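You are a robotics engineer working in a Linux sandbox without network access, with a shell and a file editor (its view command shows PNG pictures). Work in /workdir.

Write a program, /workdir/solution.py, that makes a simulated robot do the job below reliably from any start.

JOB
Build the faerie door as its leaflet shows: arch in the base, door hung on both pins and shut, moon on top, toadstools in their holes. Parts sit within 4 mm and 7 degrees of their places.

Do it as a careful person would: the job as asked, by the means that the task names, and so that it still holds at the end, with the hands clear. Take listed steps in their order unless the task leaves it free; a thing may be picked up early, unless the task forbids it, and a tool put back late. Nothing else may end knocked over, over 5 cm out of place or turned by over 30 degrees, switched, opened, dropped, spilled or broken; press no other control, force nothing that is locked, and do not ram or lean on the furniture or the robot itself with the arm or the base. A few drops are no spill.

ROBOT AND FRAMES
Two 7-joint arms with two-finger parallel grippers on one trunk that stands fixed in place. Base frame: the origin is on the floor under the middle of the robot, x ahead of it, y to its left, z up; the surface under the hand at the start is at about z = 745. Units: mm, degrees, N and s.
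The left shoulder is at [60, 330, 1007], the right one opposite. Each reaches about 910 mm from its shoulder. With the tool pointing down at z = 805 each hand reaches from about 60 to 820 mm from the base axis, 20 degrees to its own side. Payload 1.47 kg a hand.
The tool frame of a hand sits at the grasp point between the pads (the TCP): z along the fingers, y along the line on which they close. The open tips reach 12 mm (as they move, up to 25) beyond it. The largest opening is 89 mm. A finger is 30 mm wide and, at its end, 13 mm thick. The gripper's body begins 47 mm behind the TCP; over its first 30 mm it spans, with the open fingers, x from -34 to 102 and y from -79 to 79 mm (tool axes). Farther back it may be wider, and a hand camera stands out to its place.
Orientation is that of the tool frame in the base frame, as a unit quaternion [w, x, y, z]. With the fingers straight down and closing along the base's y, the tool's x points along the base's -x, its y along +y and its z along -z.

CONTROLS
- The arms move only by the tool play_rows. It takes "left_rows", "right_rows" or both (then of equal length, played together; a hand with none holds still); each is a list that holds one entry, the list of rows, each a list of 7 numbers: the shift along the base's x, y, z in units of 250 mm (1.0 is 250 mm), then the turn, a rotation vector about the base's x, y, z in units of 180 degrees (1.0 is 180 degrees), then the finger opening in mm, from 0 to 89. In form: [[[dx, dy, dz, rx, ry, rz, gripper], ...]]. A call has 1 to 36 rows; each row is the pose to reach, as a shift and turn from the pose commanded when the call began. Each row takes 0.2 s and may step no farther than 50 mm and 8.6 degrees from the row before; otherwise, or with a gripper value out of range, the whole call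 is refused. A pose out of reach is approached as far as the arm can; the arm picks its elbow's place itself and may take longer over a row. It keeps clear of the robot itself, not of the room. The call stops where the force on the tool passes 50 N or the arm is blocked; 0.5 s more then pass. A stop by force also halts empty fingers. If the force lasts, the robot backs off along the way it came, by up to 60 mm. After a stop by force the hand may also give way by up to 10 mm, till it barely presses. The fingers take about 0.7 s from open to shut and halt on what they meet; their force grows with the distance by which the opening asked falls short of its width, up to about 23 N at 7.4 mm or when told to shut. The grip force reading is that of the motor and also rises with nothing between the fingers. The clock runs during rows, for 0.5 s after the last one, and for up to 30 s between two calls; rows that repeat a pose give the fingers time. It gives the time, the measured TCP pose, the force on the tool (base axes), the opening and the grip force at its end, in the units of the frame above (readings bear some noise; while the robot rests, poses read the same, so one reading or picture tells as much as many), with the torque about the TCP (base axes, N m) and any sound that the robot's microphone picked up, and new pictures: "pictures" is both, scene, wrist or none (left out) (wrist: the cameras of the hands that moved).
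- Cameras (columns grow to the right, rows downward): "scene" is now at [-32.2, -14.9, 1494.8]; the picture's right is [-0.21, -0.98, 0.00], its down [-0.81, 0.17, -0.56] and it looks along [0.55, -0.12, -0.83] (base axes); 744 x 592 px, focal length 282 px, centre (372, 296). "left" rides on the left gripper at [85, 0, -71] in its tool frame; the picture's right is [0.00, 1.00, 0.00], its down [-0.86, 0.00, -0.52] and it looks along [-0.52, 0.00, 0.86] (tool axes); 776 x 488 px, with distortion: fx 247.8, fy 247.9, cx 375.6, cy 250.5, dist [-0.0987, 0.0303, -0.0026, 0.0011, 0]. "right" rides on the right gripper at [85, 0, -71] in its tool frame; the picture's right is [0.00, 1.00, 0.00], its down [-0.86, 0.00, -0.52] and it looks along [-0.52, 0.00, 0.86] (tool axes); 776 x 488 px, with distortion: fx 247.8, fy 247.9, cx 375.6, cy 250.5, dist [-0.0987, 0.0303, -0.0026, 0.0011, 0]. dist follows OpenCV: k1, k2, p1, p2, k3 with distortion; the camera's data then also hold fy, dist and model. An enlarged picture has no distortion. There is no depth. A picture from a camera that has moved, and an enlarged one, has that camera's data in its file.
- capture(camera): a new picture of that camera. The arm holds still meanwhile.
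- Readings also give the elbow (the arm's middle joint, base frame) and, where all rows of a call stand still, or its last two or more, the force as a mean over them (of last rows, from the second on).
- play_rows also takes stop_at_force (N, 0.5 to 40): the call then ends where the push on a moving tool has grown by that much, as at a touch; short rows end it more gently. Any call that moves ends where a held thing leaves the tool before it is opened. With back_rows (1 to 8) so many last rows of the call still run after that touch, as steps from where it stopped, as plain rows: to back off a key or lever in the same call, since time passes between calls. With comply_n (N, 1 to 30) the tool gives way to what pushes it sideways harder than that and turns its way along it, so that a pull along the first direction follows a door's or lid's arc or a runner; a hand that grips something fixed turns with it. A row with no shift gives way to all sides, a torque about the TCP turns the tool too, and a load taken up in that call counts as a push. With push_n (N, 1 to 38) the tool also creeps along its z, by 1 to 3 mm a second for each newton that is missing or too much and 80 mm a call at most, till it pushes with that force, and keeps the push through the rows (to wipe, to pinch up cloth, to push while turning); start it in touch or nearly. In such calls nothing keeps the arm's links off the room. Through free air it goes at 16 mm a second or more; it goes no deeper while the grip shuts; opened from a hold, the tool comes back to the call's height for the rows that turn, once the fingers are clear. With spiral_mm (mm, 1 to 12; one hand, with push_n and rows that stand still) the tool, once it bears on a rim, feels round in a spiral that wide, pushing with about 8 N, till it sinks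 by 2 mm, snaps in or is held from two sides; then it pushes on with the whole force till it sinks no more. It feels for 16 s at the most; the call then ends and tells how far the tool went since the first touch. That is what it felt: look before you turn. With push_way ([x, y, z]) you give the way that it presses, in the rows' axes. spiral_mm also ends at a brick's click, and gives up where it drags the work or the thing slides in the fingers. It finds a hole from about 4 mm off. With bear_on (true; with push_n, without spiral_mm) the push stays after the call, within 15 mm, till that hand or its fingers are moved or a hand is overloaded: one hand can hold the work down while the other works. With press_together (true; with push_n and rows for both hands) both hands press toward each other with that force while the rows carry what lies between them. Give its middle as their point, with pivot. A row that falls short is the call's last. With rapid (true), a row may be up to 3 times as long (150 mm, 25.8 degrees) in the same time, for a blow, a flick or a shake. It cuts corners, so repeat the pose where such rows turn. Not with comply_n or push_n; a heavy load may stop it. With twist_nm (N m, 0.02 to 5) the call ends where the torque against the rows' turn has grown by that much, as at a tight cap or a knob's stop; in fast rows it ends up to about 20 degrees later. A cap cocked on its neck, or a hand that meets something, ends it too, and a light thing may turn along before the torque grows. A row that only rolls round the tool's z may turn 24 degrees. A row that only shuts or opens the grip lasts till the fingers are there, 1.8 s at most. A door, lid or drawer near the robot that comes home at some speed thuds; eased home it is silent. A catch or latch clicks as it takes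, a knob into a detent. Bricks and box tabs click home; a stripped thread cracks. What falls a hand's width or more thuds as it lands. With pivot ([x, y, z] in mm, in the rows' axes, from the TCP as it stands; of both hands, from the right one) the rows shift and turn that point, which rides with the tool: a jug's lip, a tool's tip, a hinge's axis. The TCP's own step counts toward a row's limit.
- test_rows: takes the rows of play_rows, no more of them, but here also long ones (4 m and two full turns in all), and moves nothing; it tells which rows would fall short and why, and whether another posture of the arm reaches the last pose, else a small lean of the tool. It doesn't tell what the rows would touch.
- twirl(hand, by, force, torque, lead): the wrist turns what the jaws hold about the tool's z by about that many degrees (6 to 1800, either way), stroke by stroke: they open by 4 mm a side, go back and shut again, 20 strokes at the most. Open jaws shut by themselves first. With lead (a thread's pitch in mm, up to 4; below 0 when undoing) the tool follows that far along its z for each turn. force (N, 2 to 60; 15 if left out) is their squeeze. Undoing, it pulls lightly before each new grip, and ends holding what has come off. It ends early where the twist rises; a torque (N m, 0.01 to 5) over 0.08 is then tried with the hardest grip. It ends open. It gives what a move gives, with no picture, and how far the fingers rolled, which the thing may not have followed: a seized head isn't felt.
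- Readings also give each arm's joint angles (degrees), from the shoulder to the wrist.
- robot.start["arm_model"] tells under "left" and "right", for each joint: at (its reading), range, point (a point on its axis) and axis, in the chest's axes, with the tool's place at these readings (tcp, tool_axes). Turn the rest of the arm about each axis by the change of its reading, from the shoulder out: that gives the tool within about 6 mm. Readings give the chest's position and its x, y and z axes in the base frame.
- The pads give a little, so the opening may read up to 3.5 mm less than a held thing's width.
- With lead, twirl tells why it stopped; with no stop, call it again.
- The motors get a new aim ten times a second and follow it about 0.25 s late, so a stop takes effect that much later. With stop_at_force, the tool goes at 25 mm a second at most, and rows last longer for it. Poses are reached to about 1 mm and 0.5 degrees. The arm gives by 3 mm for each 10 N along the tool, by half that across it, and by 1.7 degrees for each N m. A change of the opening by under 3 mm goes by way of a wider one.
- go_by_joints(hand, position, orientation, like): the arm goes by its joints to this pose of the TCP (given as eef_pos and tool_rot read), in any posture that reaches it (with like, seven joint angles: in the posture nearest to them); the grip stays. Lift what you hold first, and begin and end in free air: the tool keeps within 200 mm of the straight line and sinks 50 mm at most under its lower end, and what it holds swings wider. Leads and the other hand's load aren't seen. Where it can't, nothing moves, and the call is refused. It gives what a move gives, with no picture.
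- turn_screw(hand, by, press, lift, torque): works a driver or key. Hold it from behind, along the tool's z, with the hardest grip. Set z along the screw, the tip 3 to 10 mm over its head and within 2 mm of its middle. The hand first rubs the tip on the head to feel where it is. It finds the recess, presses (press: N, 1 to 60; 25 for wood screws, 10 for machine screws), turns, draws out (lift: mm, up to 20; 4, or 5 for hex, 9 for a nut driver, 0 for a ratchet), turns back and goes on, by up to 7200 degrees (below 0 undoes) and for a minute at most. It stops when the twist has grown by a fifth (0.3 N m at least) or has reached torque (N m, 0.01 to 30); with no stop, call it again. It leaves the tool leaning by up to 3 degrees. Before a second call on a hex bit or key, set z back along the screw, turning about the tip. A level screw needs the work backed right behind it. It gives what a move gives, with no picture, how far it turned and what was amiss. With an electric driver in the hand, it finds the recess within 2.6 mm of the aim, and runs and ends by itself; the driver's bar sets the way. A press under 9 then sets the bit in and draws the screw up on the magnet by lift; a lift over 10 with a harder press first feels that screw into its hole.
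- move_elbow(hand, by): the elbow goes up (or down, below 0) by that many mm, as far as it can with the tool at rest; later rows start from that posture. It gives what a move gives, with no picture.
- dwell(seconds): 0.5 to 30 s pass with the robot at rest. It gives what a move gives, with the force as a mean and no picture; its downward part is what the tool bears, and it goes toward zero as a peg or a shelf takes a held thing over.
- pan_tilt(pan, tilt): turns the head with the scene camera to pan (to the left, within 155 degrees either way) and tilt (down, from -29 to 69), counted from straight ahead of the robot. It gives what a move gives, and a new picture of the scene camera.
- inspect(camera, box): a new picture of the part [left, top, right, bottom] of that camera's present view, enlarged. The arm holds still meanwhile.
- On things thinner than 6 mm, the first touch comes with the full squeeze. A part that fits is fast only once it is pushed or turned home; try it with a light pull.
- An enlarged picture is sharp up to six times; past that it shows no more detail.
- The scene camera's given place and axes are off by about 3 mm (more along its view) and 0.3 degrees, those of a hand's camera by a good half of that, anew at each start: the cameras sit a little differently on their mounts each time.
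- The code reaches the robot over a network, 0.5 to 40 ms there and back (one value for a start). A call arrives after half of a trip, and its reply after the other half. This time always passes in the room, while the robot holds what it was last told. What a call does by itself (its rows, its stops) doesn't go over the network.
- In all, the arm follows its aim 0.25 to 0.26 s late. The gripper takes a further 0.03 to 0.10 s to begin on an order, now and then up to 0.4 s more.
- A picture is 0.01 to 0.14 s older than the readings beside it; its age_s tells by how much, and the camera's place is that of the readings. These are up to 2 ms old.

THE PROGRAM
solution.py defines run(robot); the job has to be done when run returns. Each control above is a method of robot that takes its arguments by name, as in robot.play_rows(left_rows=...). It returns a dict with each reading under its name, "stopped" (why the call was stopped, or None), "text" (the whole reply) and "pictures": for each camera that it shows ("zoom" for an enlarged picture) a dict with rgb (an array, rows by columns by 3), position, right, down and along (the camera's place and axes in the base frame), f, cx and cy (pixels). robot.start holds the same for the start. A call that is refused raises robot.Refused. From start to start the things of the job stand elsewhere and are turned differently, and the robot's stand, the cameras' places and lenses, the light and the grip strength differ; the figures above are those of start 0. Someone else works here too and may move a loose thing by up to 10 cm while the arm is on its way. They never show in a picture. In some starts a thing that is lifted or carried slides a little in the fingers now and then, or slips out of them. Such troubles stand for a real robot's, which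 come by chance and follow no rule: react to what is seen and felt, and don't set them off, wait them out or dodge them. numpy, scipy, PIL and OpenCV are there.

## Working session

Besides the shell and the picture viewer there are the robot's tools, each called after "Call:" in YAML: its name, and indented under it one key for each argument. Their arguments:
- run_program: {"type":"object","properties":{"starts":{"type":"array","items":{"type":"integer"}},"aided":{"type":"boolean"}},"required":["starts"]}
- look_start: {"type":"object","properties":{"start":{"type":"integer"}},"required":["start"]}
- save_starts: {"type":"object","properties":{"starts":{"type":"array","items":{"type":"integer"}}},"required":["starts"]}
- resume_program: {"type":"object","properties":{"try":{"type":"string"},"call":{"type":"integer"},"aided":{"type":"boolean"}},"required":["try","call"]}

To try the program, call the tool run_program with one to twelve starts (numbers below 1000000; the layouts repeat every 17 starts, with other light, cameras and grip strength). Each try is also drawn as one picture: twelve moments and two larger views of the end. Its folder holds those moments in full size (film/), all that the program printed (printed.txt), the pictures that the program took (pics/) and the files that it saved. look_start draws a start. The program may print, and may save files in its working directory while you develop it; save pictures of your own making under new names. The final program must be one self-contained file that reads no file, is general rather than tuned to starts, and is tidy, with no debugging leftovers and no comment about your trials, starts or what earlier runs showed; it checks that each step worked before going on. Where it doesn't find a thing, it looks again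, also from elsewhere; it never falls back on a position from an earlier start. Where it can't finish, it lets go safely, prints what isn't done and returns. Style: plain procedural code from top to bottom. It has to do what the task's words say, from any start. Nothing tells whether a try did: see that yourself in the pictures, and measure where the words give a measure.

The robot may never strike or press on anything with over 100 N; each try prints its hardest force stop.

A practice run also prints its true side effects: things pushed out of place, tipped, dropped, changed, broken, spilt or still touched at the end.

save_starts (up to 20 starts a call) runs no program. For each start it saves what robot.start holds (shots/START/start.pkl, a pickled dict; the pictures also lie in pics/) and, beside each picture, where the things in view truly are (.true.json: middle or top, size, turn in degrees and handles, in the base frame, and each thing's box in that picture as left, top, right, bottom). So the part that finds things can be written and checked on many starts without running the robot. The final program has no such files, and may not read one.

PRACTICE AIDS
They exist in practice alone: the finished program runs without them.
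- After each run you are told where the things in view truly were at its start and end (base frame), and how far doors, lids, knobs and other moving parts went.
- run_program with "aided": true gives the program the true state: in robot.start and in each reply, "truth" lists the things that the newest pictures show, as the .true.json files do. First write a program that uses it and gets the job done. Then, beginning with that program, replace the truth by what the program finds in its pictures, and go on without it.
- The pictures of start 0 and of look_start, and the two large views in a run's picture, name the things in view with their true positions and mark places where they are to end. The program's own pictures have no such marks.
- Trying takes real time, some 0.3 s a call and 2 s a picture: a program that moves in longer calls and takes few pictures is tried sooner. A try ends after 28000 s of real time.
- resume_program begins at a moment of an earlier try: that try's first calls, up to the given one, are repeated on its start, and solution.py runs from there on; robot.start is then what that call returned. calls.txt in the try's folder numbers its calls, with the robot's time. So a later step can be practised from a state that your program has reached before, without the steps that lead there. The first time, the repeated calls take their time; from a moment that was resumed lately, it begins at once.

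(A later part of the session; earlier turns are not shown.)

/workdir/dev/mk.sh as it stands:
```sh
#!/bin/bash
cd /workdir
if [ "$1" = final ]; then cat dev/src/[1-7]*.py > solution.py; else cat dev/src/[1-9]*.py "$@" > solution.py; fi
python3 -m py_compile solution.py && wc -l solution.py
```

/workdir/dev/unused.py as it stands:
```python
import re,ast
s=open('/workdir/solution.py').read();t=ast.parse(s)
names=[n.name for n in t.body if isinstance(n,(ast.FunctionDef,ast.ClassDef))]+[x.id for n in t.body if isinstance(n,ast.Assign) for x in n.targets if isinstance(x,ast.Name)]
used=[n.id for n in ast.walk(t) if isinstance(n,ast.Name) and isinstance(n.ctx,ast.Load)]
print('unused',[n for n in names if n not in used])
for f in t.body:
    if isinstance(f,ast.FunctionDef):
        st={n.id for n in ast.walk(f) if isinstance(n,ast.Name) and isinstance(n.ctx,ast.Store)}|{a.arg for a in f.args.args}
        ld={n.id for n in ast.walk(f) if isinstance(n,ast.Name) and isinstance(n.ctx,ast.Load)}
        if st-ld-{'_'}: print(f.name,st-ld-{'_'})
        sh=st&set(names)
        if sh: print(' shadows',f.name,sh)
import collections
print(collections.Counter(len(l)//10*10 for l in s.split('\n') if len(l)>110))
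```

Call:
run_program:
  starts: [0,11,6]
  aided: true

```text
start 0: the program ran to its end; ended at 760 s after 327 calls; force stops 0; side effects: none; picture: runs/040_start0/film.png
truly, at the start (base frame, mm): mossy base middle [449.0, -344.0, 768.0], turned -12.0 degrees; stone arch middle [502.0, -11.0, 835.0], turned -98.0 degrees; teal faerie door middle [396.0, 12.0, 810.0], turned -98.0 degrees; gold moon topper middle [492.0, -106.0, 772.0], turned -176.0 degrees; red toadstool middle [359.0, -208.0, 792.0], turned 141.0 degrees; purple toadstool middle [344.0, -21.0, 783.0], turned -62.0 degrees; faerie door project board middle [420.0, -131.0, 755.0], turned -98.0 degrees; door leaflet middle [715.0, 87.0, 878.0], turned -90.0 degrees; purple t-shirt middle [431.0, -588.0, 783.0]; laundry tray middle [427.0, -580.0, 772.0], turned -90.0 degrees
truly, at the end (base frame, mm): mossy base middle [449.0, -344.0, 768.0], turned -12.0 degrees; stone arch middle [455.0, -320.0, 848.0], turned -12.0 degrees; teal faerie door middle [445.0, -329.0, 842.0], turned -12.0 degrees; gold moon topper middle [456.0, -314.0, 938.0], turned 169.0 degrees; red toadstool middle [510.0, -385.0, 805.0], turned 135.0 degrees; purple toadstool middle [371.0, -358.0, 796.0], turned -60.0 degrees; folded green t-shirt middle [407.0, 355.0, 776.0], turned -89.0 degrees; folded green t-shirt middle [417.0, 359.0, 755.0], turned -91.0 degrees; half moon middle [372.0, 553.0, 751.0], turned -65.0 degrees
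tip -1 left [] calls 47
tip 1 left [] calls 31
The faerie door is built.
calls 327 pics 130 clock 759.8 real 598

start 11: the program ran to its end; ended at 802 s after 362 calls; force stops 0; side effects: none; picture: runs/040_start11/film.png
truly, at the start (base frame, mm): mossy base middle [480.0, -65.0, 768.0], turned -134.0 degrees; stone arch middle [484.0, 213.0, 835.0], turned -92.0 degrees; teal faerie door middle [376.0, 225.0, 810.0], turned -92.0 degrees; gold moon topper middle [307.0, 163.0, 772.0], turned -128.0 degrees; red toadstool middle [322.0, -233.0, 783.0], turned 139.0 degrees; purple toadstool middle [408.0, 138.0, 783.0], turned 166.0 degrees; purple t-shirt middle [431.0, -438.0, 783.0]; faerie door project board middle [416.0, 85.0, 755.0], turned -92.0 degrees; laundry tray middle [427.0, -430.0, 772.0], turned -90.0 degrees
truly, at the end (base frame, mm): mossy base middle [480.0, -65.0, 768.0], turned -134.0 degrees; stone arch middle [498.0, -82.0, 848.0], turned -134.0 degrees; teal faerie door middle [496.0, -69.0, 842.0], turned -134.0 degrees; gold moon topper middle [503.0, -86.0, 938.0], turned -134.0 degrees; red toadstool middle [413.0, -95.0, 805.0], turned 98.0 degrees; purple toadstool middle [510.0, 8.0, 796.0], turned 165.0 degrees; purple t-shirt middle [431.0, -438.0, 783.0]; folded green t-shirt middle [407.0, 505.0, 776.0], turned -89.0 degrees; laundry tray middle [427.0, -430.0, 772.0], turned -90.0 degrees; folded green t-shirt middle [417.0, 510.0, 755.0], turned -91.0 degrees
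arch: the arch left the fingers
tip -1 left [] calls 48
tip 1 left [] calls 28
The faerie door is built.
calls 362 pics 137 clock 802.2 real 623

start 6: the program ran to its end; ended at 906 s after 413 calls; force stops 0; side effects: none; picture: runs/040_start6/film.png
truly, at the start (base frame, mm): mossy base middle [626.0, -206.0, 768.0], turned -68.0 degrees; stone arch middle [580.0, 40.0, 835.0], turned -90.0 degrees; teal faerie door middle [472.0, 48.0, 810.0], turned -90.0 degrees; gold moon topper middle [341.0, -272.0, 760.0], turned -156.0 degrees; red toadstool middle [379.0, -313.0, 766.0], turned -175.0 degrees; purple toadstool middle [338.0, -204.0, 774.0], turned 13.0 degrees; faerie door project board middle [517.0, -90.0, 755.0], turned -90.0 degrees; folded green t-shirt middle [507.0, 356.0, 776.0], turned -89.0 degrees
truly, at the end (base frame, mm): mossy base middle [626.0, -206.0, 768.0], turned -68.0 degrees; stone arch middle [649.0, -197.0, 848.0], turned -68.0 degrees; teal faerie door middle [636.0, -194.0, 842.0], turned -68.0 degrees; gold moon topper middle [655.0, -194.0, 938.0], turned -68.0 degrees; red toadstool middle [626.0, -279.0, 805.0], turned 168.0 degrees; purple toadstool middle [571.0, -148.0, 796.0], turned 60.0 degrees; folded green t-shirt middle [507.0, 356.0, 776.0], turned -89.0 degrees; folded green t-shirt middle [517.0, 360.0, 755.0], turned -91.0 degrees; sign letter a middle [387.0, 547.0, 751.0], turned -70.0 degrees
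tip -1 left [] calls 39
tip 1 left [] calls 30
The faerie door is built.
calls 413 pics 155 clock 905.6 real 746
```

```bash
cd /workdir && cp -r dev/src dev/src_bak_040 && dev/mk.sh final && python3 dev/unused.py; awk 'length>120' solution.py; cp solution.py /tmp/solution_final_041.py; cat dev/src/10_geometry.py dev/src/20_shapes.py
```

```text
1999 solution.py
unused ['run']
Counter({110: 77, 120: 4})
"""Builds the faerie door: arch, door, moon, toadstools, in the leaflet's order.

Every part has a shape model. Parts are found by colour, measured by fitting the model's
edges to pictures, and measured again in the hand just before they are lowered into place.
Poses are 4 x 4 matrices in the base frame; lengths are in mm and angles in degrees.
"""
from functools import lru_cache
from itertools import product

import cv2
import numpy as np
from scipy.spatial import ConvexHull
from scipy.spatial.transform import Rotation

X, Y, Z = np.eye(3)
RANDOM = np.random.default_rng(0)


# ---------------------------------------------------------------- poses

def turn(axis, degrees=1.0):
    return cv2.Rodrigues(np.asarray(axis, float) * np.radians(degrees))[0]


def turn_vector(R):
    return Rotation.from_matrix(R).as_rotvec(degrees=True)


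def pose(p=(0, 0, 0), R=np.eye(3)):
    T = np.eye(4)
    T[:3, :3], T[:3, 3] = R, p
    return T


def inverse(T):
    return pose(-T[:3, :3].T @ T[:3, 3], T[:3, :3].T)


def apply(T, points):
    return np.asarray(points, float) @ T[:3, :3].T + T[:3, 3]


def shifted(T, by):
    return pose(T[:3, 3] + by, T[:3, :3])


def upright(T):
    return pose(T[:3, 3], turn(Z, np.degrees(np.arctan2(T[1, 0], T[0, 0]))))


def between(A, B, share):
    spin = turn(turn_vector(B[:3, :3] @ A[:3, :3].T), share)
    return pose(A[:3, 3] + share * (B[:3, 3] - A[:3, 3]), spin @ A[:3, :3])


def unit(v):
    return v / (np.linalg.norm(v, axis=-1, keepdims=True) + 1e-12)


def angle(a, b):
    return np.degrees(np.arccos(np.clip(unit(a) @ unit(b), -1, 1)))


def apart(A, B):
    """Distance and angle between two poses."""
    return np.linalg.norm(A[:3, 3] - B[:3, 3]), np.linalg.norm(turn_vector(A[:3, :3] @ B[:3, :3].T))


# ---------------------------------------------------------------- shape models

PAINTS = ['plain', 'stone', 'teal', 'gold', 'red', 'purple', 'moss', 'wood', 'iron', 'cream', 'paper', 'ink', 'table']


def solid(points, paint='plain'):
    """A convex piece."""
    hull = ConvexHull(np.array(points, float))
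    planes = hull.equations[np.unique(hull.equations.round(3) + 0.0, axis=0, return_index=True)[1]]
    return dict(hull=hull, planes=planes, paint=PAINTS.index(paint))


def block(xs, ys, zs, paint='plain'):
    return solid(list(product(xs, ys, zs)), paint)


def slab(outline, ys, paint):
    """An outline in x and z, drawn out along y."""
    return solid([(x, y, z) for x, z in outline for y in ys], paint)


def arc(x, y, radius, first=0, last=360, sides=16):
    a = np.radians(np.linspace(first, last, sides + 1))
    return np.c_[np.cos(a), np.sin(a)] * radius + (x, y)


def lathe(x, y, profile, paint, sides=16):
    """A profile of (radius, z), turned about an upright axis."""
    return solid([(u, v, z) for r, z in profile for u, v in arc(x, y, r, sides=sides)[:-1]], paint)


def band(outer, inner, half, bevel, paint):
    """The strip between two lines in x and z, 2 * half thick, with bevelled edges."""
    sections = [[(x, side * y, z) for p, q in (ends, ends[::-1]) for side in (-1, 1)
                 for (x, z), y in ((p, half - bevel), (p + (q - p) * min(bevel / np.linalg.norm(q - p), 0.3), half))]
                for ends in np.stack([outer, inner], axis=1)]
    return [solid(a + b, paint) for a, b in zip(sections, sections[1:])]


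def oblong(x, y, width, depth):
    return np.array([(-1, -1), (1, -1), (1, 1), (-1, 1), (-1, -1)]) * (width / 2, depth / 2) + (x, y)


def patch(outline, z, paint):
    """Edges round a hole or spot (outline anticlockwise) in a level face of the given paint."""
    points = np.array([(x, y, z) for x, y in outline])
    return [(a, b, Z, Z, np.cross(Z, unit(b - a)), PAINTS.index(paint)) for a, b in zip(points, points[1:])]


def gaps(shape, points):
    """About how far each point lies outside a shape; below 0 inside it."""
    beyond = points @ shape['planes'][:, :3].T + shape['planes'][:, 3]
    return np.maximum.reduceat(beyond, shape['starts'], axis=1).min(axis=1)


def least_gap(shape, T, points, most=30.0):
    """The smallest gap between a shape at T and any of the points, counted up to most."""
    local = apply(inverse(T), points)
    near = ((local > shape['box'][0] - most) & (local < shape['box'][1] + most)).all(axis=1)
    return min(most, gaps(shape, local[near]).min()) if near.any() else most


def make_shape(solids, patches=(), step=2.0, skin_step=4.0):
    """Joins convex pieces, and spreads sample points over their skin and along their edges."""
    shape = dict(planes=np.vstack([s['planes'] for s in solids]), solids=solids,
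                 starts=np.cumsum([0] + [len(s['planes']) for s in solids[:-1]]),
                 corners=np.vstack([s['hull'].points for s in solids]))
    edges, skin = [], []
    for piece in solids:
        hull = piece['hull']
        normals, facets = hull.equations[:, :3], hull.points[hull.simplices]
        for i, k in product(range(len(normals)), range(3)):
            j = hull.neighbors[i, k]
            if j > i and normals[i] @ normals[j] < 0.9999:
                a, b = np.delete(facets[i], k, axis=0)
                edges.append((a, b, normals[i], normals[j], unit(normals[i] + normals[j]), piece['paint']))
        areas = np.linalg.norm(np.cross(facets[:, 1] - facets[:, 0], facets[:, 2] - facets[:, 0]), axis=1)
        pick = RANDOM.choice(len(areas), int(hull.area / skin_step ** 2) + 1, p=areas / areas.sum())
        points = np.einsum('ni,nij->nj', RANDOM.dirichlet([1, 1, 1], len(pick)), facets[pick])
        skin.append(np.c_[points, normals[pick], np.full(len(pick), piece['paint'])])
    samples = []
    for a, b, n1, n2, out, paint in edges + list(patches):
        count = max(1, round(np.linalg.norm(b - a) / step))
        samples += [[*(a + (b - a) * (i + 0.5) / count), *unit(b - a), *n1, *n2, *out, paint] for i in range(count)]
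    samples, skin = np.array(samples), RANDOM.permutation(np.vstack(skin))
    at, n1, n2 = samples[:, :3], samples[:, 6:9], samples[:, 9:12]
    bare = (gaps(shape, at + 0.1 * n1 - 0.05 * n2) > 0) & (gaps(shape, at + 0.1 * n2 - 0.05 * n1) > 0)
    shape['edges'] = samples[bare | (n1 == n2).all(axis=1)]
    shape['skin'] = skin[gaps(shape, skin[:, :3] + 0.1 * skin[:, 3:6]) > 0]
    shape['box'] = shape['corners'].min(axis=0), shape['corners'].max(axis=0)
    shape['points'] = np.vstack([np.unique(shape['corners'].round(1), axis=0),
                                 RANDOM.permutation(shape['edges'])[:400, :3], shape['skin'][:300, :3]])
    shape['paint'] = solids[0]['paint']
    shape['middle'] = shape['skin'][shape['skin'][:, 6] == shape['paint'], :3].mean(axis=0)
    shape['radius'] = np.linalg.norm(shape['corners'] - shape['middle'], axis=1).max()
    return shape


# In a part's own frame x points to the right, y to the back and z up from its foot.
HINGE_ON_ARCH = np.array([-47.0, -16.45, 18])
HINGE_ON_DOOR = np.array([-47.1, -4.1, 0])


def arch_shape():
    x, y, _ = HINGE_ON_ARCH
    outer, inner = ([(r, 0), *arc(0, 94.3, r, 0, 180, 14), (-r, 0)] for r in (56, 34.1))
    solids = band(outer, inner, 8, 1, 'stone')
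    solids += [block((-8.8, 8.8), (-8, 8), (148, 153), 'stone'), block((-2.4, 2.4), (-2.4, 2.4), (153, 161.5), 'iron')]
    for ledge, tip in ((36, 47.1), (86, 101.2)):
        solids += [block((x - 4.4, x + 4.4), (y - 4.3, -8), (ledge - 4.3, ledge), 'iron'),
                   lathe(x, y, [(1.9, ledge), (1.9, tip - 2), (0.7, tip)], 'iron', 8)]
    return make_shape(solids)


def door_shape():
    x, y, _ = HINGE_ON_DOOR
    solids = [slab([(-37, 0), (37, 0), *arc(0, 76, 37, 0, 180, 12)], (-2.9, 2.9), 'teal')]
    for z in (22, 72):
        solids += [block((x + 4, 8), (-5, -2.9), (z - 3, z + 3), 'iron'),
                   lathe(x, y, [(5.95, z - 4), (5.95, z + 4)], 'iron')]
    knob = lathe(27.1, 48, [(5, 9), (5, 12), (3, 13)], 'gold', 12)['hull'].points
    return make_shape(solids + [solid(knob @ turn(X, 90).T, 'gold')], step=1.5, skin_step=2)


def moon_shape():
    solids = band(arc(0, 29.85, 20.05, 164, 376, 14), arc(0, 39.1, 18.4, 189, 351, 14), 5.5, 0.8, 'gold')
    return make_shape(solids + [block((-8.95, 8.95), (-6.95, 6.95), (0, 10.9), 'gold')], step=1, skin_step=2)


def toadstool_shape(paint, radius, stem, neck, rim, top):
    cap = [(0.93 * radius, neck), *arc(0, rim, (radius, top - rim), 0, 78, 6), (0.1, top)]
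    stalk = [(stem - 0.8, 0), (stem, 0.8), (stem, neck)]
    shape = make_shape([lathe(0, 0, cap, paint, 24), lathe(0, 0, stalk, 'cream', 12)], step=1.5, skin_step=2.5)
    return dict(shape, round=True)


def base_shape():
    left = [(-49.7, -65.8), (-82.6, -57.2), (-89, -51.5), (-100.7, -11.6), (-96.1, 37.7), (-91.2, 46.2), (-71, 63)]
    right = [(51.8, -66.7), (86.6, -54), (91.1, -47.5), (99.9, -8), (94.6, 40.8), (92, 47.3), (70, 63.9)]
    solids = [solid([(k * x, k * y, z) for x, y in half + [(0, -61.8), (0, 68)] for k, z in layers], paint)
              for paint, layers in (('moss', ((1, 13), (1, 27), (0.985, 28))), ('plain', ((1, 0), (1, 13))))
              for half in (left, right)]
    holes = [oblong(-45, 32, 23.2, 17.3), oblong(45, 32, 23.2, 17.3), arc(-73.9, -28, 5.8), arc(68, -26, 7.6)]
    stones = [arc(-0.1, -2, (22.9, 12.7), sides=9), arc(-12.1, -29.9, (16.1, 8.95), sides=9),
              arc(13.9, -45.9, (13.4, 7.45), sides=9)]
    patches = [e for hole in holes for e in patch(hole, 27.2, 'moss')]
    patches += [e for stone in stones for e in patch(stone, 28.8, 'moss')]
    return make_shape(solids, patches, step=3, skin_step=8)


def board_shape():
    racks = [((-198, -62), (53, 87)), ((-158, -96.5), (-56, -43.7)), ((-158, -96.5), (-36.4, -24.3)),
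             ((75, 195), (-112, -78.4))]
    solids = [block((-230, 230), (-140, 140), (0, 9), 'wood')] + [block(xs, ys, (9, 21), 'wood') for xs, ys in racks]
    holes = [arc(100, -95.2, 7.8), arc(170, -95.2, 5.9)]
    shape = make_shape(solids, [e for hole in holes for e in patch(hole, 21, 'wood')], step=5, skin_step=16)
    around = [(x, y, 0, *Z, PAINTS.index('table')) for x in range(-275, 276, 10) for y in range(-185, 186, 10)
              if abs(x) > 235 or abs(y) > 145]
    return dict(shape, skin=RANDOM.permutation(np.vstack([shape['skin'], around])), backdrop=True)


def leaflet_shape():
    """The leaning sheet on its stand, with its darkest prints."""
    sheet = pose((0, -91, 2), turn(X, -27))
    prints = [((-192, -105), (180, 208)), ((62, 188), (22, 106)), ((-75, 22), (16, 46)), ((-55, -6), (46, 104)),
              ((35, 68), (192, 230))]
    solids = [slab([(-210, 0), (210, 0), (-210, 298), (210, 298)], (0, 4), 'paper')]
    solids += [block(us, (-0.3, 0), vs, 'ink') for us, vs in prints]
    solids = [solid(apply(sheet, piece['hull'].points), PAINTS[piece['paint']]) for piece in solids]
    stand = solid([(x, y, z) for x in (-205, 205) for y, z in ((-86, 0), (97, 0), (46, 255))])
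    shape = make_shape(solids + [stand], step=8, skin_step=12)
    front = shape['skin'][shape['skin'][:, 3:6] @ sheet[:3, 1] < -0.9]
    ink = front[front[:, 6] == PAINTS.index('ink')]
    return dict(shape, skin=RANDOM.permutation(np.vstack([front] + [ink] * 4)))


def tray_shape():
    """The laundry tray, and the shirt heaped in it."""
    tub = [(x, y, z) for inset, z in ((10, 0), (0, 55)) for x, y in oblong(0, 0, 230 - inset, 300 - inset)]
    shirt = lathe(8, 8, [(92, 55), (80, 85), (45, 115)], 'purple')
    shape = make_shape([solid(tub, 'cream'), shirt], step=8, skin_step=14)
    return dict(shape, edges=shape['edges'][shape['edges'][:, 15] == shape['paint']])


SHAPES = dict(arch=arch_shape(), door=door_shape(), moon=moon_shape(), base=base_shape(), board=board_shape(),
              red=toadstool_shape('red', 24, 7, 58.3, 62.7, 76),
              purple=toadstool_shape('purple', 18, 5.2, 44.6, 48, 58.3), leaflet=leaflet_shape(), tray=tray_shape())
ARM_LINK = make_shape([lathe(0, 0, [(65, -50), (65, 400)], 'plain', 8)], step=500, skin_step=200)

# Room to keep out of. The table, the clutter to the left of the board and the space over things not yet found are
# placed by the board, and the wall by the tray; the bounds (the far left, the robot's stands) are in the base frame.
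ZONES = dict(table=[block((-900, 900), (-900, 900), (-300, 0))], unknown=[block((-330, 330), (-600, 600), (0, 190))],
             clutter=[block((-300, 300), (325, 900), (0, 55))], wall=[block((-500, 1500), (-900, -540), (0, 2000))],
             bounds=[block((-500, 1500), (540, 900), (0, 2000))]
             + [lathe(x, y, [(r, 0), (r, top)], 'plain', 8)
                for x, y, r, top in ((60, 330, 85, 1100), (60, -330, 85, 1100), (-20, 0, 70, 1600))])
SHAPES.update({name: make_shape(solids, step=500, skin_step=200) for name, solids in ZONES.items()})


def fingertip(opening):
    """How far the fingertips reach beyond the TCP; they swing on links."""
    return np.sqrt(55 ** 2 - (opening / 2 - 9) ** 2) - 30.3


@lru_cache(maxsize=None)
def hand_shape(opening):
    """Fingers, links, body, wrist and camera, in the tool frame."""
    tip, solids = fingertip(opening), []
    for side in (-1, 1):
        y = side * (opening / 2 + np.array([0, 6, 13, 16, 31]))
        pad = [(-16, tip - 40), (16, tip - 40), (16, tip - 2.5), (13.5, tip), (-13.5, tip), (-16, tip - 2.5)]
        solids += [slab(pad, y[[0, 1]], 'plain'), block((-10, 10), y[[1, 2]], (tip - 40, tip - 7)),
                   solid([(x, v, tip + z) for x in (-15, 15) for v, z in
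                          ((y[0], -40), (y[3], -40), (y[4], -60), (y[4], -68), (y[0], -68))])]
    solids += [block((-32, 34), (-54, 54), (-150, -47)), block((-9, 9), (-86, 86), (-100, -43)),
               block((-60, -32), (-20, 20), (-150, -78)), lathe(0, 0, [(48, -250), (48, -150)], 'plain', 8),
               slab([(70, -74), (98, -61), (108, -88), (34, -140), (34, -110)], (-15, 15), 'plain')]
    return make_shape(solids, step=6, skin_step=14)
```

```bash
cd /workdir && cat dev/src/40_arms.py
```

```text
# ---------------------------------------------------------------- arms

HANDS = ('left', 'right')
DOWN = np.diag([-1.0, 1, -1])
# An idle hand waits here, out of the way and with its camera on the work.
PARKED = dict(left=pose((390, 400, 1170), turn(Z, -75) @ DOWN @ turn(Y, -38)),
              right=pose((370, -330, 1170), turn(Z, 55) @ DOWN @ turn(Y, -36)))
FREE_AIR = 340  # the height over the table from which a swing, which may sink on its way, meets nothing
LOWEST_JOINTS = np.array([-170, -110, -1, 21, -165, 14, -167])
HIGHEST_JOINTS = np.array([170, 110, 1, 163, 165, 160, 167])
# How near a hand may come to each thing.
MARGINS = dict(table=0.7, board=0.7, base=1, arch=1, door=2, moon=3, red=3, purple=3, leaflet=6, tray=7,
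               clutter=0, wall=0, bounds=0, unknown=0)

STATE = {}  # the robot, and its newest readings
GRIP = {}   # the opening last asked of each hand
HELD = {}   # for a hand that holds a part: its name, and its pose in the tool frame
WORLD = {}  # the pose of each thing and zone


class Setback(Exception):
    """A step did not go as planned."""


def command(control, **arguments):
    try:
        reply = getattr(STATE['robot'], control)(**arguments)
    except STATE['robot'].Refused as refusal:
        raise Setback(f'{control} was refused: {refusal}')
    STATE.update(reply)
    return reply


def tool(hand):
    w, x, y, z = STATE[hand + '_tool_rot']
    return pose(STATE[hand + '_eef_pos'], Rotation.from_quat([x, y, z, w]).as_matrix())


def joints(hand):
    return np.array(STATE[hand + '_joint angles'], float)


def other_hand(hand):
    return HANDS[hand == 'left']


def forward(hand, q):
    """The tool's pose, and a point on and the direction of each joint's axis."""
    model = STATE['arm_model'][hand]
    R, p = np.array(STATE['chest axes'], float).T, np.array(STATE['chest position'], float)
    points, axes = [], []
    for point, axis, change in zip(np.array(model['point']), np.array(model['axis']), q - model['at']):
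        points.append(R @ point + p)
        axes.append(R @ axis)
        R = R @ turn(axis, change)
        p = points[-1] - R @ point
    return pose(R @ model['tcp'] + p, R @ np.array(model['tool_axes']).T), np.array(points), np.array(axes)


def shoulder(hand):
    return STATE['chest position'] + np.array(STATE['arm_model'][hand]['point'][0]) @ STATE['chest axes']


def solve(hand, T, q):
    """Joint angles near q that bring the tool to T with the elbow upright, or None."""
    free = np.array([1, 1, 0, 1, 1, 1, 1])
    q = q * free + (q[2], 0, 0, 0, 0, 0, 0)
    for _ in range(20):
        now, points, axes = forward(hand, q)
        error = np.r_[(T[:3, 3] - now[:3, 3]) / 300, cv2.Rodrigues(T[:3, :3] @ now[:3, :3].T)[0].ravel()]
        if np.linalg.norm(error) < 0.003:
            return q
        J = np.r_[np.cross(axes, now[:3, 3] - points).T / 300, axes.T] * free
        step = J.T @ np.linalg.solve(J @ J.T + 0.002 * np.eye(6), error)
        q = q + np.degrees(step) * min(1, 0.5 / abs(step).max())
    return None


def posture(hand, T, near=None):
    """Like solve, but within the joints' ranges, or at least no farther out of them than near."""
    if near is None:
        _, points, axes = forward(hand, np.zeros(7))
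        x, y, _ = apply(T, (0, 0, -250)) - points[0]
        near = np.array([np.degrees(np.arctan2(y, x)) * axes[0, 2], 0, 0, 105, 0, 75, 0])
        now, _, axes = forward(hand, near)
        twist = now[:3, :3].T @ T[:3, :3]
        spin = np.degrees(np.arctan2(twist[1, 0] - twist[0, 1], twist[0, 0] + twist[1, 1])) * (axes[6] @ now[:3, 2])
        q = solve(hand, T, near + (0, 0, 0, 0, 0, 0, spin))
        q = q if q is None else (q + 180) % 360 - 180
    else:
        q = solve(hand, T, near)
    lowest, highest = np.minimum(LOWEST_JOINTS, near - 1), np.maximum(HIGHEST_JOINTS, near + 1)
    return q if q is not None and (q > lowest).all() and (q < highest).all() else None


def arm_balls(hand, q):
    """Centres and radii of balls that cover the forearm and wrist (eight), the foot and upper arm (three), the hand."""
    T, points, _ = forward(hand, q)
    forearm = [points[3] + share * (points[5] - points[3]) for share in np.linspace(0, 1, 6)]
    upper = [points[1] - 130 * Z, points[1], (points[1] + points[3]) / 2]
    wrist, gripper = apply(T, [(0, 0, -265), (0, 0, -200)]), apply(T, [(0, 0, -90), (75, 0, -90), (0, 0, -10)])
    radii = np.array([80, 75, 70, 65, 65, 65, 60, 55, 65, 80, 75, 95, 45, 65])
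    return np.array([*forearm, *wrist, *upper, *gripper]), radii


@lru_cache(maxsize=None)
def parked_balls(hand):
    return arm_balls(hand, posture(hand, PARKED[hand]))


def arms_gap(balls, radii, theirs, their_radii):
    """The room between two arms. The robot lets no wrist come close to the other shoulder."""
    gap = np.linalg.norm(balls[:, None] - theirs, axis=2) - radii[:, None] - their_radii
    gap[4:8, 8:11] -= 40
    return gap.min()


def room(hand, T, q, opening, load=None, ignore=(), extra=0):
    """How many mm the arm, the hand and its load have to spare, up to 25. Loose parts get an extra margin."""
    fingers, (balls, radii) = hand_shape(round(opening)), arm_balls(hand, q)
    spare = arms_gap(balls, radii, *parked_balls(other_hand(hand)))
    own = apply(T, fingers['points'])
    carried = apply(T @ load[1], SHAPES[load[0]]['points']) if load else np.zeros((0, 3))
    for name, place in WORLD.items():
        shape = SHAPES[name]
        if name in ignore or spare < 0:
            continue
        gap = min(least_gap(shape, place, carried), (gaps(shape, apply(inverse(place), balls[:8])) - radii[:8]).min())
        if shape['radius'] < 100:
            gap = min(gap, least_gap(fingers, T, apply(place, shape['points'])))
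        else:
            gap = min(gap, least_gap(shape, place, own))
        spare = min(spare, gap - MARGINS[name] - extra * (name in ('moon', 'red', 'purple')))
    return min(spare, 25.0)


def line(A, B, step=25.0, degrees=7.0):
    distance, turned = apart(A, B)
    count = int(max(distance / step, turned / degrees)) + 1
    return [between(A, B, (i + 1) / count) for i in range(count)]


def route(hand, start, q0, end, q1, opening, load=None):
    """A low path with room to spare between two poses: up, across and down. None if there is none."""
    first, last = (dict(T=T, q=q, spare=room(hand, T, q, opening, load), cost=0) for T, q in ((start, q0), (end, q1)))

    def walk(poses, q, wanted):
        for T in poses:
            before, q = q, posture(hand, T, q)
            if q is None or abs(q - before).max() > 30:
                return None
            spare = room(hand, T, q, opening, load)
            if spare < wanted(T):
                return None
        return dict(T=T, q=q, spare=spare)

    def tops(foot):
        found = [foot]
        for inward in (0, 0.5):
            way, top = Z + inward * unit((shoulder(hand) - foot['T'][:3, 3]) * (1, 1, 0)), foot
            for rise in (30, 65, 110, 160, 220, 290):
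                poses = line(top['T'], shifted(foot['T'], rise * way))
                top = walk(poses, top['q'], lambda T: min(foot['spare'] - 1.5, 6))
                if top is None or top['T'][2, 3] > 1200:
                    break
                found.append(dict(top, cost=rise * (1 + inward)))
        return found

    def across(a, b):
        def wanted(T):
            return min([16] + [top['spare'] - 1.5 + 0.15 * np.linalg.norm((T - top['T'])[:3, 3]) for top in (a, b)])
        count = int(max(apart(a['T'], b['T'])[0] / 25, abs(b['q'] - a['q']).sum() / 7)) + 1
        qs = np.linspace(a['q'], b['q'], count + 1)[1:]
        points = np.linspace(a['T'][:3, 3], b['T'][:3, 3], count + 1)[1:]
        poses = [pose(p, forward(hand, q)[0][:3, :3]) for p, q in zip(points[:-1], qs)] + [b['T']]
        likely = all(walk([poses[i]], qs[i], wanted) for i in {count // 2, count // 4, 3 * count // 4})
        return poses if likely and walk(poses, a['q'], wanted) else None

    direct = min(first['spare'], last['spare']) > 6 and across(first, last)
    if direct:
        return direct
    pairs = product(tops(first), tops(last))
    for a, b in sorted(pairs, key=lambda pair: sum(top['cost'] - 12 * min(top['spare'], 16) for top in pair)):
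        poses = across(a, b)
        if poses:
            return line(start, a['T'], 18) + [a['T']] + poses + [b['T']] + line(b['T'], end, 14)
    return None


def play(hand, poses, opening=None, **options):
    """Moves through the poses. Gives why it stopped early, or None."""
    GRIP[hand] = GRIP[hand] if opening is None else float(opening)
    for first in range(0, len(poses), 36):
        start = tool(hand)
        rows, last = [], start
        for T in poses[first:first + 36]:
            last = line(last, T, 48, 8.4)[0]
            rows.append([*((last[:3, 3] - start[:3, 3]) / 250).tolist(),
                         *(turn_vector(last[:3, :3] @ start[:3, :3].T) / 180).tolist(), GRIP[hand]])
        reply = command('play_rows', **{hand + '_rows': [rows]}, **options)
        empty = 'left the tool' in str(reply['stopped']) or reply[hand + '_grip_width'] < 2
        if hand in HELD and GRIP[hand] == 0 and empty:
            raise Setback(f'the {HELD.pop(hand)[0]} left the fingers')
        if reply['stopped']:
            return reply['stopped']
    return None


def follow(hand, poses, opening=None):
    stopped = play(hand, poses + 3 * poses[-1:], opening)
    distance, turned = apart(tool(hand), poses[-1])
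    if stopped or distance > 8 or turned > 4:
        raise Setback(f'the {hand} arm did not get there ({stopped})')


def settle(hand, T, **options):
    """A short straight move, corrected till the tool reads T as nearly as the joints allow."""
    for _ in range(3):
        stopped = play(hand, line(tool(hand), T, 4 if options else 12, 3), **options)
        distance, turned = apart(tool(hand), T)
        if stopped or (distance < 0.8 and turned < 0.5):
            return stopped
    return None


def feel(hand, T, step, force):
    """Goes straight to T in short steps, but no farther than a touch. Gives whether it touched."""
    return bool(play(hand, line(tool(hand), T, step, 2), stop_at_force=force))


def carry(hand, poses):
    """Follows a path by touch, as a load may slide in the fingers and meet something; then it backs off a little."""
    path = [tool(hand)] + poses
    if play(hand, poses, stop_at_force=3):
        passed = path[:max(1, np.argmin([sum(apart(tool(hand), T)) for T in path]))]
        back = next((T for T in passed[::-1] if sum(apart(tool(hand), T)) > 15), path[0])
        follow(hand, line(tool(hand), back, 6, 3))
    else:
        follow(hand, poses[-1:])


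def swing(hand, T):
    """Goes to T by the joints, with the elbow upright. For free air only."""
    x, y, z, w = Rotation.from_matrix(T[:3, :3]).as_quat().tolist()
    like = posture(hand, T)
    command('go_by_joints', hand=hand, position=T[:3, 3].tolist(), orientation=[w, x, y, z],
            like=(joints(hand) if like is None else like).tolist())


def parked(hand):
    return max(apart(tool(hand), PARKED[hand])) < 10


def way_to(hand, T, opening):
    """How the hand and its load get to T: the pose to swing out to if it is parked, and the path on; or None."""
    q1, load, start = posture(hand, T), HELD.get(hand), tool(hand)
    if q1 is None:
        return None
    if parked(hand):
        ready = posture(hand, pose((440, 110 if hand == 'left' else -110, WORLD['table'][2, 3] + FREE_AIR), DOWN))
        q0 = np.r_[ready[:6], q1[6]]
        start = forward(hand, q0)[0]
    else:
        q0 = solve(hand, start, joints(hand))
    width = STATE[hand + '_grip_width'] if load else opening
    poses = route(hand, start, joints(hand) if q0 is None else q0, T, q1, width, load)
    return poses and (start, poses)


def travel(hand, T, opening=89):
    """Takes the hand and its load to T, with the other arm out of the way. Gives whether there was a clear path."""
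    way = way_to(hand, T, opening)
    if way:
        park(other_hand(hand))
        if parked(hand):
            swing(hand, way[0])
        if hand in HELD:
            carry(hand, way[1])
        else:
            follow(hand, way[1], opening)
        sag = forward(hand, posture(hand, T))[1][3, 2] - forward(hand, joints(hand))[1][3, 2]
        if sag > 35 and apart(tool(hand), T)[0] < 10:
            command('move_elbow', hand=hand, by=float(sag))
    return bool(way)


def go_up(hand):
    """Draws the hand back and takes it up into free air.

    It goes aside, best towards its shoulder, only where it would not reach or would meet the other arm.
    """
    height, theirs = WORLD['table'][2, 3] + FREE_AIR, arm_balls(other_hand(hand), joints(other_hand(hand)))
    inward = unit((shoulder(hand) - tool(hand)[:3, 3]) * (1, 1, 0))
    asides = [0 * X] + [mm * turn(Z, bearing) @ inward for mm in (10, 20, 40) for bearing in (0, 45, -45, 90, -90)]

    def strain(step):
        q = solve(hand, step, joints(hand))
        if q is None:
            return np.linalg.norm(step[:3, 3] - shoulder(hand))
        return max(0, 40 - q[3], -arms_gap(*arm_balls(hand, q), *theirs))

    for first in (-30 * tool(hand)[:3, 2], 10 * (Z + inward), 30 * inward):  # a row out of reach ends the call
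        if tool(hand)[2, 3] < height - 15:
            path = line(tool(hand), shifted(tool(hand), first), 8)
            while path[-1][2, 3] < height - 5:
                path.append(min((shifted(path[-1], 20 * Z + aside) for aside in asides), key=strain))
            play(hand, path)


def park(hand):
    if not parked(hand):
        go_up(hand)
        swing(hand, PARKED[hand])
```

```bash
cd /workdir && cat dev/src/50_looking.py
```

```text
# ---------------------------------------------------------------- looking

PARTS = ('arch', 'door', 'moon', 'red', 'purple')
FREE = (20, 20, 20, 20, 20, 20)  # the doubt about a thing that may lie anyhow: along and about x, y and z
FLAT = (20, 20, 0.01, 0.002, 0.002, 10)  # the doubt about a thing that stands flat at a known height
FIXED = (0.001,) * 6
YAWS = dict(base=(-180, 180), board=(-175, -5), leaflet=(-125, -55), tray=(-110, -70))  # how each may be turned
# The turn that leaves a part's outline much the same, and the paint that gives it away.
REVERSED = dict(arch=(pose(R=turn(Z, 180)), 'iron'), door=(pose(R=turn(Z, 180)), 'iron'),
                red=(pose(128 * Z, turn(X, 180)), 'cream'), purple=(pose(98 * Z, turn(X, 180)), 'cream'))
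WHITE = {}  # for each camera: the table's colour
MOUNT = {}  # for each camera: its pose on the hand, or the correction of its given pose on the head


def camera_pose(picture):
    left, _, right = np.linalg.svd(np.array([picture['right'], picture['down'], picture['along']]).T)
    return pose(picture['position'], left @ right)


def camera_now(camera):
    return (STATE['scene'] if camera == 'scene' else tool(camera)) @ MOUNT[camera]


def robot_parts():
    """The hands and the links of the arms, which may hide things."""
    parts = [(hand_shape(round(STATE[hand + '_grip_width'])), tool(hand)) for hand in HANDS]
    for hand in HANDS:
        top, elbow, wrist = forward(hand, joints(hand))[1][[1, 3, 5]]
        for a, b in ((elbow, top), (wrist, elbow)):
            parts.append((ARM_LINK, pose(a, turn(unit(np.cross(Z, b - a)), angle(Z, b - a)))))
    return parts


def photograph(camera, points, margin=15):
    """An enlarged picture of the points, with some mm around them; a camera's first one takes in more of the table."""
    lens, margin = STATE['robot'].start['pictures'][camera], margin + 25 * (camera not in WHITE)
    local = apply(inverse(camera_now(camera)), points)
    depth = np.maximum(local[:, 2:], 40)
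    flat = np.vstack([(local[:, :2] + side * margin) / depth for side in (-1, 1)]).clip(-1.3, 1.3)
    k1, k2 = lens.get('dist', (0, 0))[:2]
    r2 = (flat ** 2).sum(axis=1, keepdims=True)
    size = np.array(lens['rgb'].shape[1::-1])
    pixels = (flat * (1 + k1 * r2 + k2 * r2 ** 2) * lens['f'] + (lens['cx'], lens['cy'])).clip(0, size)
    half = size / 2 * np.clip((np.ptp(pixels, axis=0) / size).max(), 1 / 6, 1)
    centre = np.clip((pixels.min(axis=0) + pixels.max(axis=0)) / 2, half, size - half)
    box = np.rint([*(centre - half), *(centre + half)]).astype(int).tolist()
    picture = command('inspect', camera=camera, box=box)['pictures']['zoom']
    shot = dict(rgb=cv2.GaussianBlur(np.float32(picture['rgb']), (0, 0), 0.8), f=picture['f'], maps={},
                camera=camera_now(camera), centre=np.array([picture['cx'], picture['cy']]) - 0.5, hands=robot_parts())
    if camera not in WHITE:
        WHITE[camera] = table_colour(shot)
    shot['rgb'] /= WHITE[camera]
    return shot


def table_colour(shot):
    """The table's colour in a picture: the greyest beside the board, and of that the half least like wood."""
    grid = apply(WORLD['table'], list(product(range(-450, 451, 10), range(-220, 221, 10), (0,))))
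    grid = grid[framed(shot, project(shot, grid)[0])]
    covers = [(SHAPES[name], WORLD[name]) for name in ('board', 'base') if name in WORLD] + shot['hands']
    bare = grid[~hidden(grid, shot['camera'][:3, 3], covers)]
    u, v = np.rint(project(shot, bare if len(bare) > 30 else grid)[0]).astype(int).T
    colours = shot['rgb'][v, u] + 1
    greyness = colours.min(axis=1) / colours.max(axis=1)
    colours = colours[greyness >= min(0.7, np.percentile(greyness, 85))]
    warmth = colours[:, 0] / colours[:, 2]
    colours = colours[warmth <= np.median(warmth)]
    return np.median(colours[colours.sum(axis=1) >= np.percentile(colours.sum(axis=1), 30)], axis=0)


def corners(name, T=None):
    return apply(WORLD[name] if T is None else T, SHAPES[name]['corners'])


def note(name, T):
    """Keeps a thing's newly measured pose. The parts seated on it have moved along."""
    for part in PARTS:
        if homes(part)[0]['host'] == name and at_home(part):
            note(part, T @ inverse(WORLD[name]) @ WORLD[part])
    WORLD[name] = T


def things_beside(name):
    return [n for n in WORLD if n != name and n not in ZONES]


def in_hand(name):
    return any(name == held for held, _ in HELD.values())


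def in_the_way(name, supports=True):
    """The other things that may hide some of this one."""
    names = PARTS + (('base', 'board') if supports else ())
    return ([(SHAPES[n], WORLD[n]) for n in names if n != name and n in WORLD]
            + [(SHAPES[n], tool(hand) @ G) for hand, (n, G) in HELD.items() if n != name])


def viewpoint(hand, middle, distance, sights, name=None, lean=10):
    """Takes the hand to where its camera sees the middle from a new side. Gives whether it could."""
    lens, now, options = MOUNT[hand][:3, 3], joints(hand), []
    spot = lens + distance * np.array([-0.36, 0, 0.93])
    probes = apply(WORLD[name], painted(SHAPES[name])[:60, :3]) if name in WORLD else middle[None]
    for yaw, tilt, back in product(range(0, 360, 30), (-15, 0, 15, 30, 45), (0, 50, 110)):
        R = turn(Z, yaw) @ DOWN @ turn(Y, -tilt)
        T = pose(middle - R @ (spot + back * unit(spot - lens)), R)
        sight = unit(apply(T, lens) - middle)
        sameness = max([0] + [45 - angle(sight, earlier) for earlier in sights])
        options.append((sameness + 0.15 * back + 0.4 * abs(tilt - lean), T, sight))
    options.sort(key=lambda option: option[0])
    scored = []
    for cost, T, sight in options:
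        if scored and cost > min(score[0] for score in scored) and len(scored) > 5:
            break
        q = posture(hand, T)
        if q is not None and room(hand, T, q, 89, HELD.get(hand)) > 12:
            covered = hidden(probes, apply(T, lens), in_the_way(name, False)).mean()
            scored.append((cost + 0.05 * abs(q - now).max() + 60 * covered, T, sight))
    for _, T, sight in sorted(scored, key=lambda score: score[0])[:4]:
        if travel(hand, T):
            sights.append(sight)
            return True
    return False


def views(hand, name, leans):
    """Pictures of a thing from several sides."""
    shape, sights = SHAPES[name], []
    middle, distance = apply(WORLD[name], shape['middle']), 165 + 0.9 * shape['radius']
    return [photograph(hand, corners(name), 20) for lean in leans
            if viewpoint(hand, middle, distance, sights, name, lean)]


def hands_near(point):
    """Both hands, the handier first: the one that is out already, unless the point is far from it."""
    def cost(hand):
        distance = np.linalg.norm((point - shoulder(hand))[:2])
        return max(distance, 600) + 0.1 * distance + 60 * parked(hand)
    return sorted(HANDS, key=cost)


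def close_views(name):
    """Two views with the nearer hand, or with the other where that one finds no way."""
    near, far = hands_near(WORLD[name][:3, 3])
    return views(near, name, (10, 10)) or views(far, name, (10, 10))


def best_of(*found):
    """The surest of some (pose, sureness) pairs."""
    return max(found, key=lambda candidate: candidate[1])


def measure(name, T, shots, reaches=(6, 3, 1.5, 1), doubt=FREE, axes=np.eye(3)):
    """Fits a thing to pictures. Gives its pose, and from 0 to 1 how sure it is that the thing is there."""
    others = in_the_way(name)
    T, met, _ = fit(SHAPES[name], T, shots, reaches, doubt, axes, others)
    return T, met * min(1, colour_share(SHAPES[name], T, shots, others, SHAPES[name]['paint']) / 0.7)


def measure_part(name, T, shots, reaches=(6, 3, 1.5, 1)):
    """Like measure, but where a part looks much the same turned round, it finds out which way round it is."""
    if name not in REVERSED:
        return measure(name, T, shots, reaches, FLAT if name == 'base' else FREE)
    reverse, paint = REVERSED[name]
    found = [measure(name, guess, shots, reaches) for guess in (T, T @ reverse)]
    signs = [0.5 * colour_share(SHAPES[name], T, shots, in_the_way(name), PAINTS.index(paint)) + 0.3 * rests(name, T)
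             for T, _ in found]
    return found[np.argmax([sure + sign for (_, sure), sign in zip(found, signs)])]


def likely_poses(name):
    """Where a thing was last seen; once in place, the arch may have tipped since, and the door swung."""
    if name == 'arch' and at_home(name):
        return [WORLD[name]] + [upright(WORLD[name]) @ pose(R=turn(X, lean)) for lean in (-5, 0, 5)]
    if name == 'door' and at_home(name):
        return [WORLD[name]] + [WORLD['arch'] @ hung(degrees) for degrees in range(0, 121, 6)]
    return [WORLD[name]]


def measure_host(host, shots):
    """Sees whether a thing that parts go into is still in its place, and just where."""
    rocking = 0.3 if host == 'arch' else 0.01
    doubt, found = (1, 1, 0.15, rocking, rocking, 0.5), []
    for guess in likely_poses(host):
        if all(sure < 0.5 for _, sure in found):
            found += [measure(host, guess, shots, reaches, doubt) for reaches in ((3, 2, 1), (10, 6, 3, 2, 1))]
    T, sure = best_of(*found)
    if sure > 0.25:
        note(host, T)
    return sure > 0.25


def check_host(name, shots):
    """If a part is near its seat, measures its host and sets the pictures right by it."""
    home = homes(name)[0] if name in PARTS else None
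    if home and home['host'] in WORLD and np.linalg.norm((WORLD[name] - raised(home, 0))[:3, 3]) < 100:
        if measure_host(home['host'], shots):
            for shot in shots:
                align(shot, home['host'], (3, 1.5, 1), 0.5)


def align(shot, name, reaches, doubt):
    """Corrects a picture's camera by a thing whose pose is known. Gives the correction and the share of edges met."""
    _, met, correction = fit(SHAPES[name], WORLD[name], [shot], reaches, FIXED, others=in_the_way(name), mount=doubt)
    shot['camera'] = shot['camera'] @ correction
    return correction, met


def rests(name, T):
    """Whether a part at T would be borne, and sink into nothing that is surely there but its own seat."""
    points, home = apply(T, SHAPES[name]['points']), homes(name)[0]
    gap = {n: least_gap(SHAPES[n], WORLD[n], points) for n in ('table', *things_beside(name))}
    allowed = dict(table=6, leaflet=8, base=5, **{n: 5 for n in PARTS[:PARTS.index(name)] if at_home(n)})
    if home['host'] in WORLD and np.linalg.norm((T - raised(home, -home['depth']))[:3, 3]) < 15:
        allowed[home['host']] = 30
    return (in_hand(name) or min(gap.values()) < 8) and all(gap.get(n, 0) > -mm for n, mm in allowed.items())


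def search(name, shots, points):
    """The likeliest pose of a part near any of the points, however it lies, and how sure that is."""
    shape, others, found = SHAPES[name], in_the_way(name, False), [(None, 0)]
    skin = shape['skin'][shape['skin'][:, 6] == shape['paint'], :3]
    if 'leaflet' in WORLD:
        points = points[gaps(SHAPES['leaflet'], apply(inverse(WORLD['leaflet']), points)) > 6]
    for spot in colour_spots(shape, shots, points, others, 5):
        Rs = Rotation.from_quat(RANDOM.normal(size=(1500, 4))).as_matrix()
        ps = spot - np.einsum('nij,nj->ni', Rs, RANDOM.choice(skin, len(Rs)))
        for guess, _ in climb(shape, Rs, ps, shots, others):
            T, sure = measure_part(name, guess, shots, (8, 4, 2, 1.5))
            found.append((T, sure * (1 if rests(name, T) else 0.4)))
        if max(sure for _, sure in found) > 0.5:
            break
    return best_of(*found)


def search_flat(name, shots, z, region):
    """The likeliest pose of a thing that stands flat at height z, and how sure that is."""
    yaws = YAWS[name]
    Rs = np.array([turn(Z, yaw) for yaw in RANDOM.uniform(*yaws, 2500)])
    ps = RANDOM.uniform((*region[0], z), (*region[1], z), (len(Rs), 3))
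    found = []
    for guess, score in climb(SHAPES[name], Rs, ps, shots, in_the_way(name, False), np.array([X, Y]), np.array([Z])):
        for spin in (0, 180):
            T = guess @ pose(R=turn(Z, spin))
            if yaws[0] <= np.degrees(np.arctan2(T[1, 0], T[0, 0])) <= yaws[1]:
                T, sure = measure(name, T, shots, (16, 8, 4, 2), FLAT)
                found.append((T, sure * min(1, max(score, 0) / 0.6)))
    return best_of(*found, (None, 0))


def search_furniture(name, shots):
    """The board lies on the table and the base on the board; the leaflet stands behind them."""
    x, _, z = WORLD['table'][:3, 3]
    near, far = (x + 150, x + 450) if name == 'leaflet' else (280, 800)
    return search_flat(name, shots, z + 9 * (name == 'base'), ((near, -480), (far, 480)))


def grid_around(T, half_width, half_depth, step=8):
    """Points over the table around a pose."""
    xs, ys = np.arange(-half_width, half_width + 1, step), np.arange(-half_depth, half_depth + 1, step)
    return apply(T, list(product(xs, ys, (6, 16, 35, 60, 80, 120))))


def set_board(T):
    WORLD.update(board=T, table=T, clutter=pose(T[:3, 3]))


def scene_picture(pan, tilt):
    """Both arms out of the way, and the table as the head sees it."""
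    for hand in HANDS:
        park(hand)
    STATE['scene'] = camera_pose(command('pan_tilt', pan=pan, tilt=tilt)['pictures']['scene'])
    return photograph('scene', apply(WORLD['table'], list(product((-450, 450), (-250, 380), (0, 220)))), 0)


def find_furniture():
    """The board, the base and the leaflet, roughly, from the head; it looks again where it is in doubt."""
    best = dict(board=0.15, base=0.15, leaflet=0.15)
    for pan, tilt in ((0, 52), (-12, 47), (12, 56)):
        shots = [scene_picture(pan, tilt)]
        for name in best:
            T, sure = search_furniture(name, shots)
            if sure > best[name]:
                WORLD[name], best[name] = T, sure
                if name == 'board':
                    set_board(T)
        if min(best.values()) > 0.3:
            break
    if 'board' not in WORLD or 'base' not in WORLD:
        raise Setback('the board or the base is not to be seen')


def calibration_views(hand):
    """Pictures of the base at several turns and leans of the hand, and the base's pose that suits them all."""
    for _ in range(3):
        shots, doubt = views(hand, 'base', (0, 35, 0, 35)), (20, 20, 20, 0.005, 0.005, 20)
        T, _, correction = fit(SHAPES['base'], WORLD['base'], shots, (16, 8, 4, 2, 1.5, 1), doubt, mount=1)
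        corrected = [dict(shot, camera=shot['camera'] @ correction) for shot in shots]
        if len(shots) > 2 and min(measure('base', T, [shot], (1.5,), FIXED)[1] for shot in corrected) > 0.25:
            WORLD['base'] = T
            return shots, T
        WHITE.pop(hand, None)
        find_furniture()
    raise Setback(f'the {hand} camera does not see the base')


def calibrate():
    """Finds how each camera sits on its hand, and the height of the board."""
    expected = WORLD['base'][2, 3]
    seen = {hand: calibration_views(hand) for hand in hands_near(WORLD['base'][:3, 3])}
    height = np.median([expected] + [T[2, 3] for _, T in seen.values()])
    for hand, (shots, T) in seen.items():
        level = shifted(T, Z * (height - T[2, 3]))
        WORLD['base'], _, correction = fit(SHAPES['base'], level, shots, (16, 8, 4, 2, 1.5, 1), FLAT, mount=1)
        MOUNT[hand] = MOUNT[hand] @ correction
    set_board(shifted(WORLD['board'], Z * (height - 9 - WORLD['board'][2, 3])))


def overview(hand):
    """Wide pictures of the board and the table around it, from above and from other sides each time."""
    shots, sights = [], [turn(Z, RANDOM.uniform(0, 360)) @ turn(Y, 20) @ Z]
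    for x in (-120, 120, 0):
        middle = apply(WORLD['board'], (x, 0, 20))
        if viewpoint(hand, middle, 340, sights, lean=0):
            area = apply(WORLD['board'], list(product((x - 230, x + 230), (-220, 220), (0,))))
            shots.append(photograph(hand, area, 0))
    return shots


def confirm_furniture(name, shots):
    """Measures the board, the base or the leaflet where it was last seen, or else searches for it."""
    T, sure = measure(name, WORLD[name], shots, (16, 8, 4, 2), FLAT) if name in WORLD else (None, 0)
    if sure < 0.3:
        T, sure = best_of((T, sure), search_furniture(name, shots))
    if sure > 0.2:
        note(name, T)


def find_parts(shots):
    """Confirms each part where it was last seen, or else searches the whole table for it."""
    for name in ('door', 'red', 'purple', 'moon', 'arch'):
        if in_hand(name):
            continue
        T, sure = measure(name, WORLD[name], shots, (8, 4, 2, 1.5)) if name in WORLD else (None, 0)
        if sure < 0.4:
            T, sure = best_of((T, sure), search(name, shots, grid_around(WORLD['board'], 400, 300)))
        if sure > 0.15:
            note(name, T)


def find_tray():
    """Measures the tray, for work close to it; while in doubt, it adds pictures from other sides."""
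    x, y, z = WORLD['tray'][:3, 3]
    rim, sights, shots, found = apply(WORLD['tray'], (-115, 0, 55)), [], [], [(WORLD['tray'], 0.12)]
    while len(found) < 4 and best_of(*found)[1] < 0.2:
        shots += [photograph('right', corners('tray'), 70) for _ in range(2) if viewpoint('right', rim, 330, sights)]
        found.append(search_flat('tray', shots, z, ((x - 90, y - 130), (x + 90, y + 50))) if shots else (None, 0))
    WORLD['tray'] = best_of(*found)[0]
    WORLD['wall'] = pose(Y * min(0, WORLD['tray'][1, 3] + 430))  # the wall is no nearer than the tray's far side


def survey():
    """Looks over the whole table from a safe height."""
    for hand in HANDS:
        go_up(hand)
    WORLD['unknown'] = WORLD['table']
    shots = overview(hands_near(WORLD['board'][:3, 3])[0])
    del WORLD['unknown']
    for name in ('base', 'board'):
        confirm_furniture(name, shots)
    set_board(WORLD['board'])
    scene = scene_picture(RANDOM.uniform(-8, 8), 52)
    MOUNT['scene'] = MOUNT['scene'] @ align(scene, 'base', (16, 8, 4, 2), 1.5)[0]
    confirm_furniture('leaflet', [scene])
    find_parts(shots + [scene])


def locate(name):
    """Measures a thing from close by; if it is not where it was, looks around it and then over the whole table.

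    Gives whether it was found.
    """
    for _ in range(7):
        if name in WORLD:
            before, loose, shots = WORLD[name], name in PARTS and not at_home(name), close_views(name)
            if shots:
                check_host(name, shots)
            T, sure = None, 0
            for guess in likely_poses(name):
                if shots and sure < 0.5:
                    T, sure = best_of((T, sure), measure_part(name, guess, shots))
            if sure < 0.45 and shots and name in PARTS:
                ground = pose((*apply(before, SHAPES[name]['middle'])[:2], WORLD['table'][2, 3]))
                T, sure = best_of((T, sure), search(name, shots, grid_around(ground, 100, 100, 5)))
            if sure > 0.3:
                note(name, T)
                if len(shots) > 1 and np.linalg.norm((corners(name) - corners(name, before)).mean(axis=0)) < 25:
                    return True
                if loose:
                    continue
        survey()
    print(f'The {name} is not to be found.')
    return False
```

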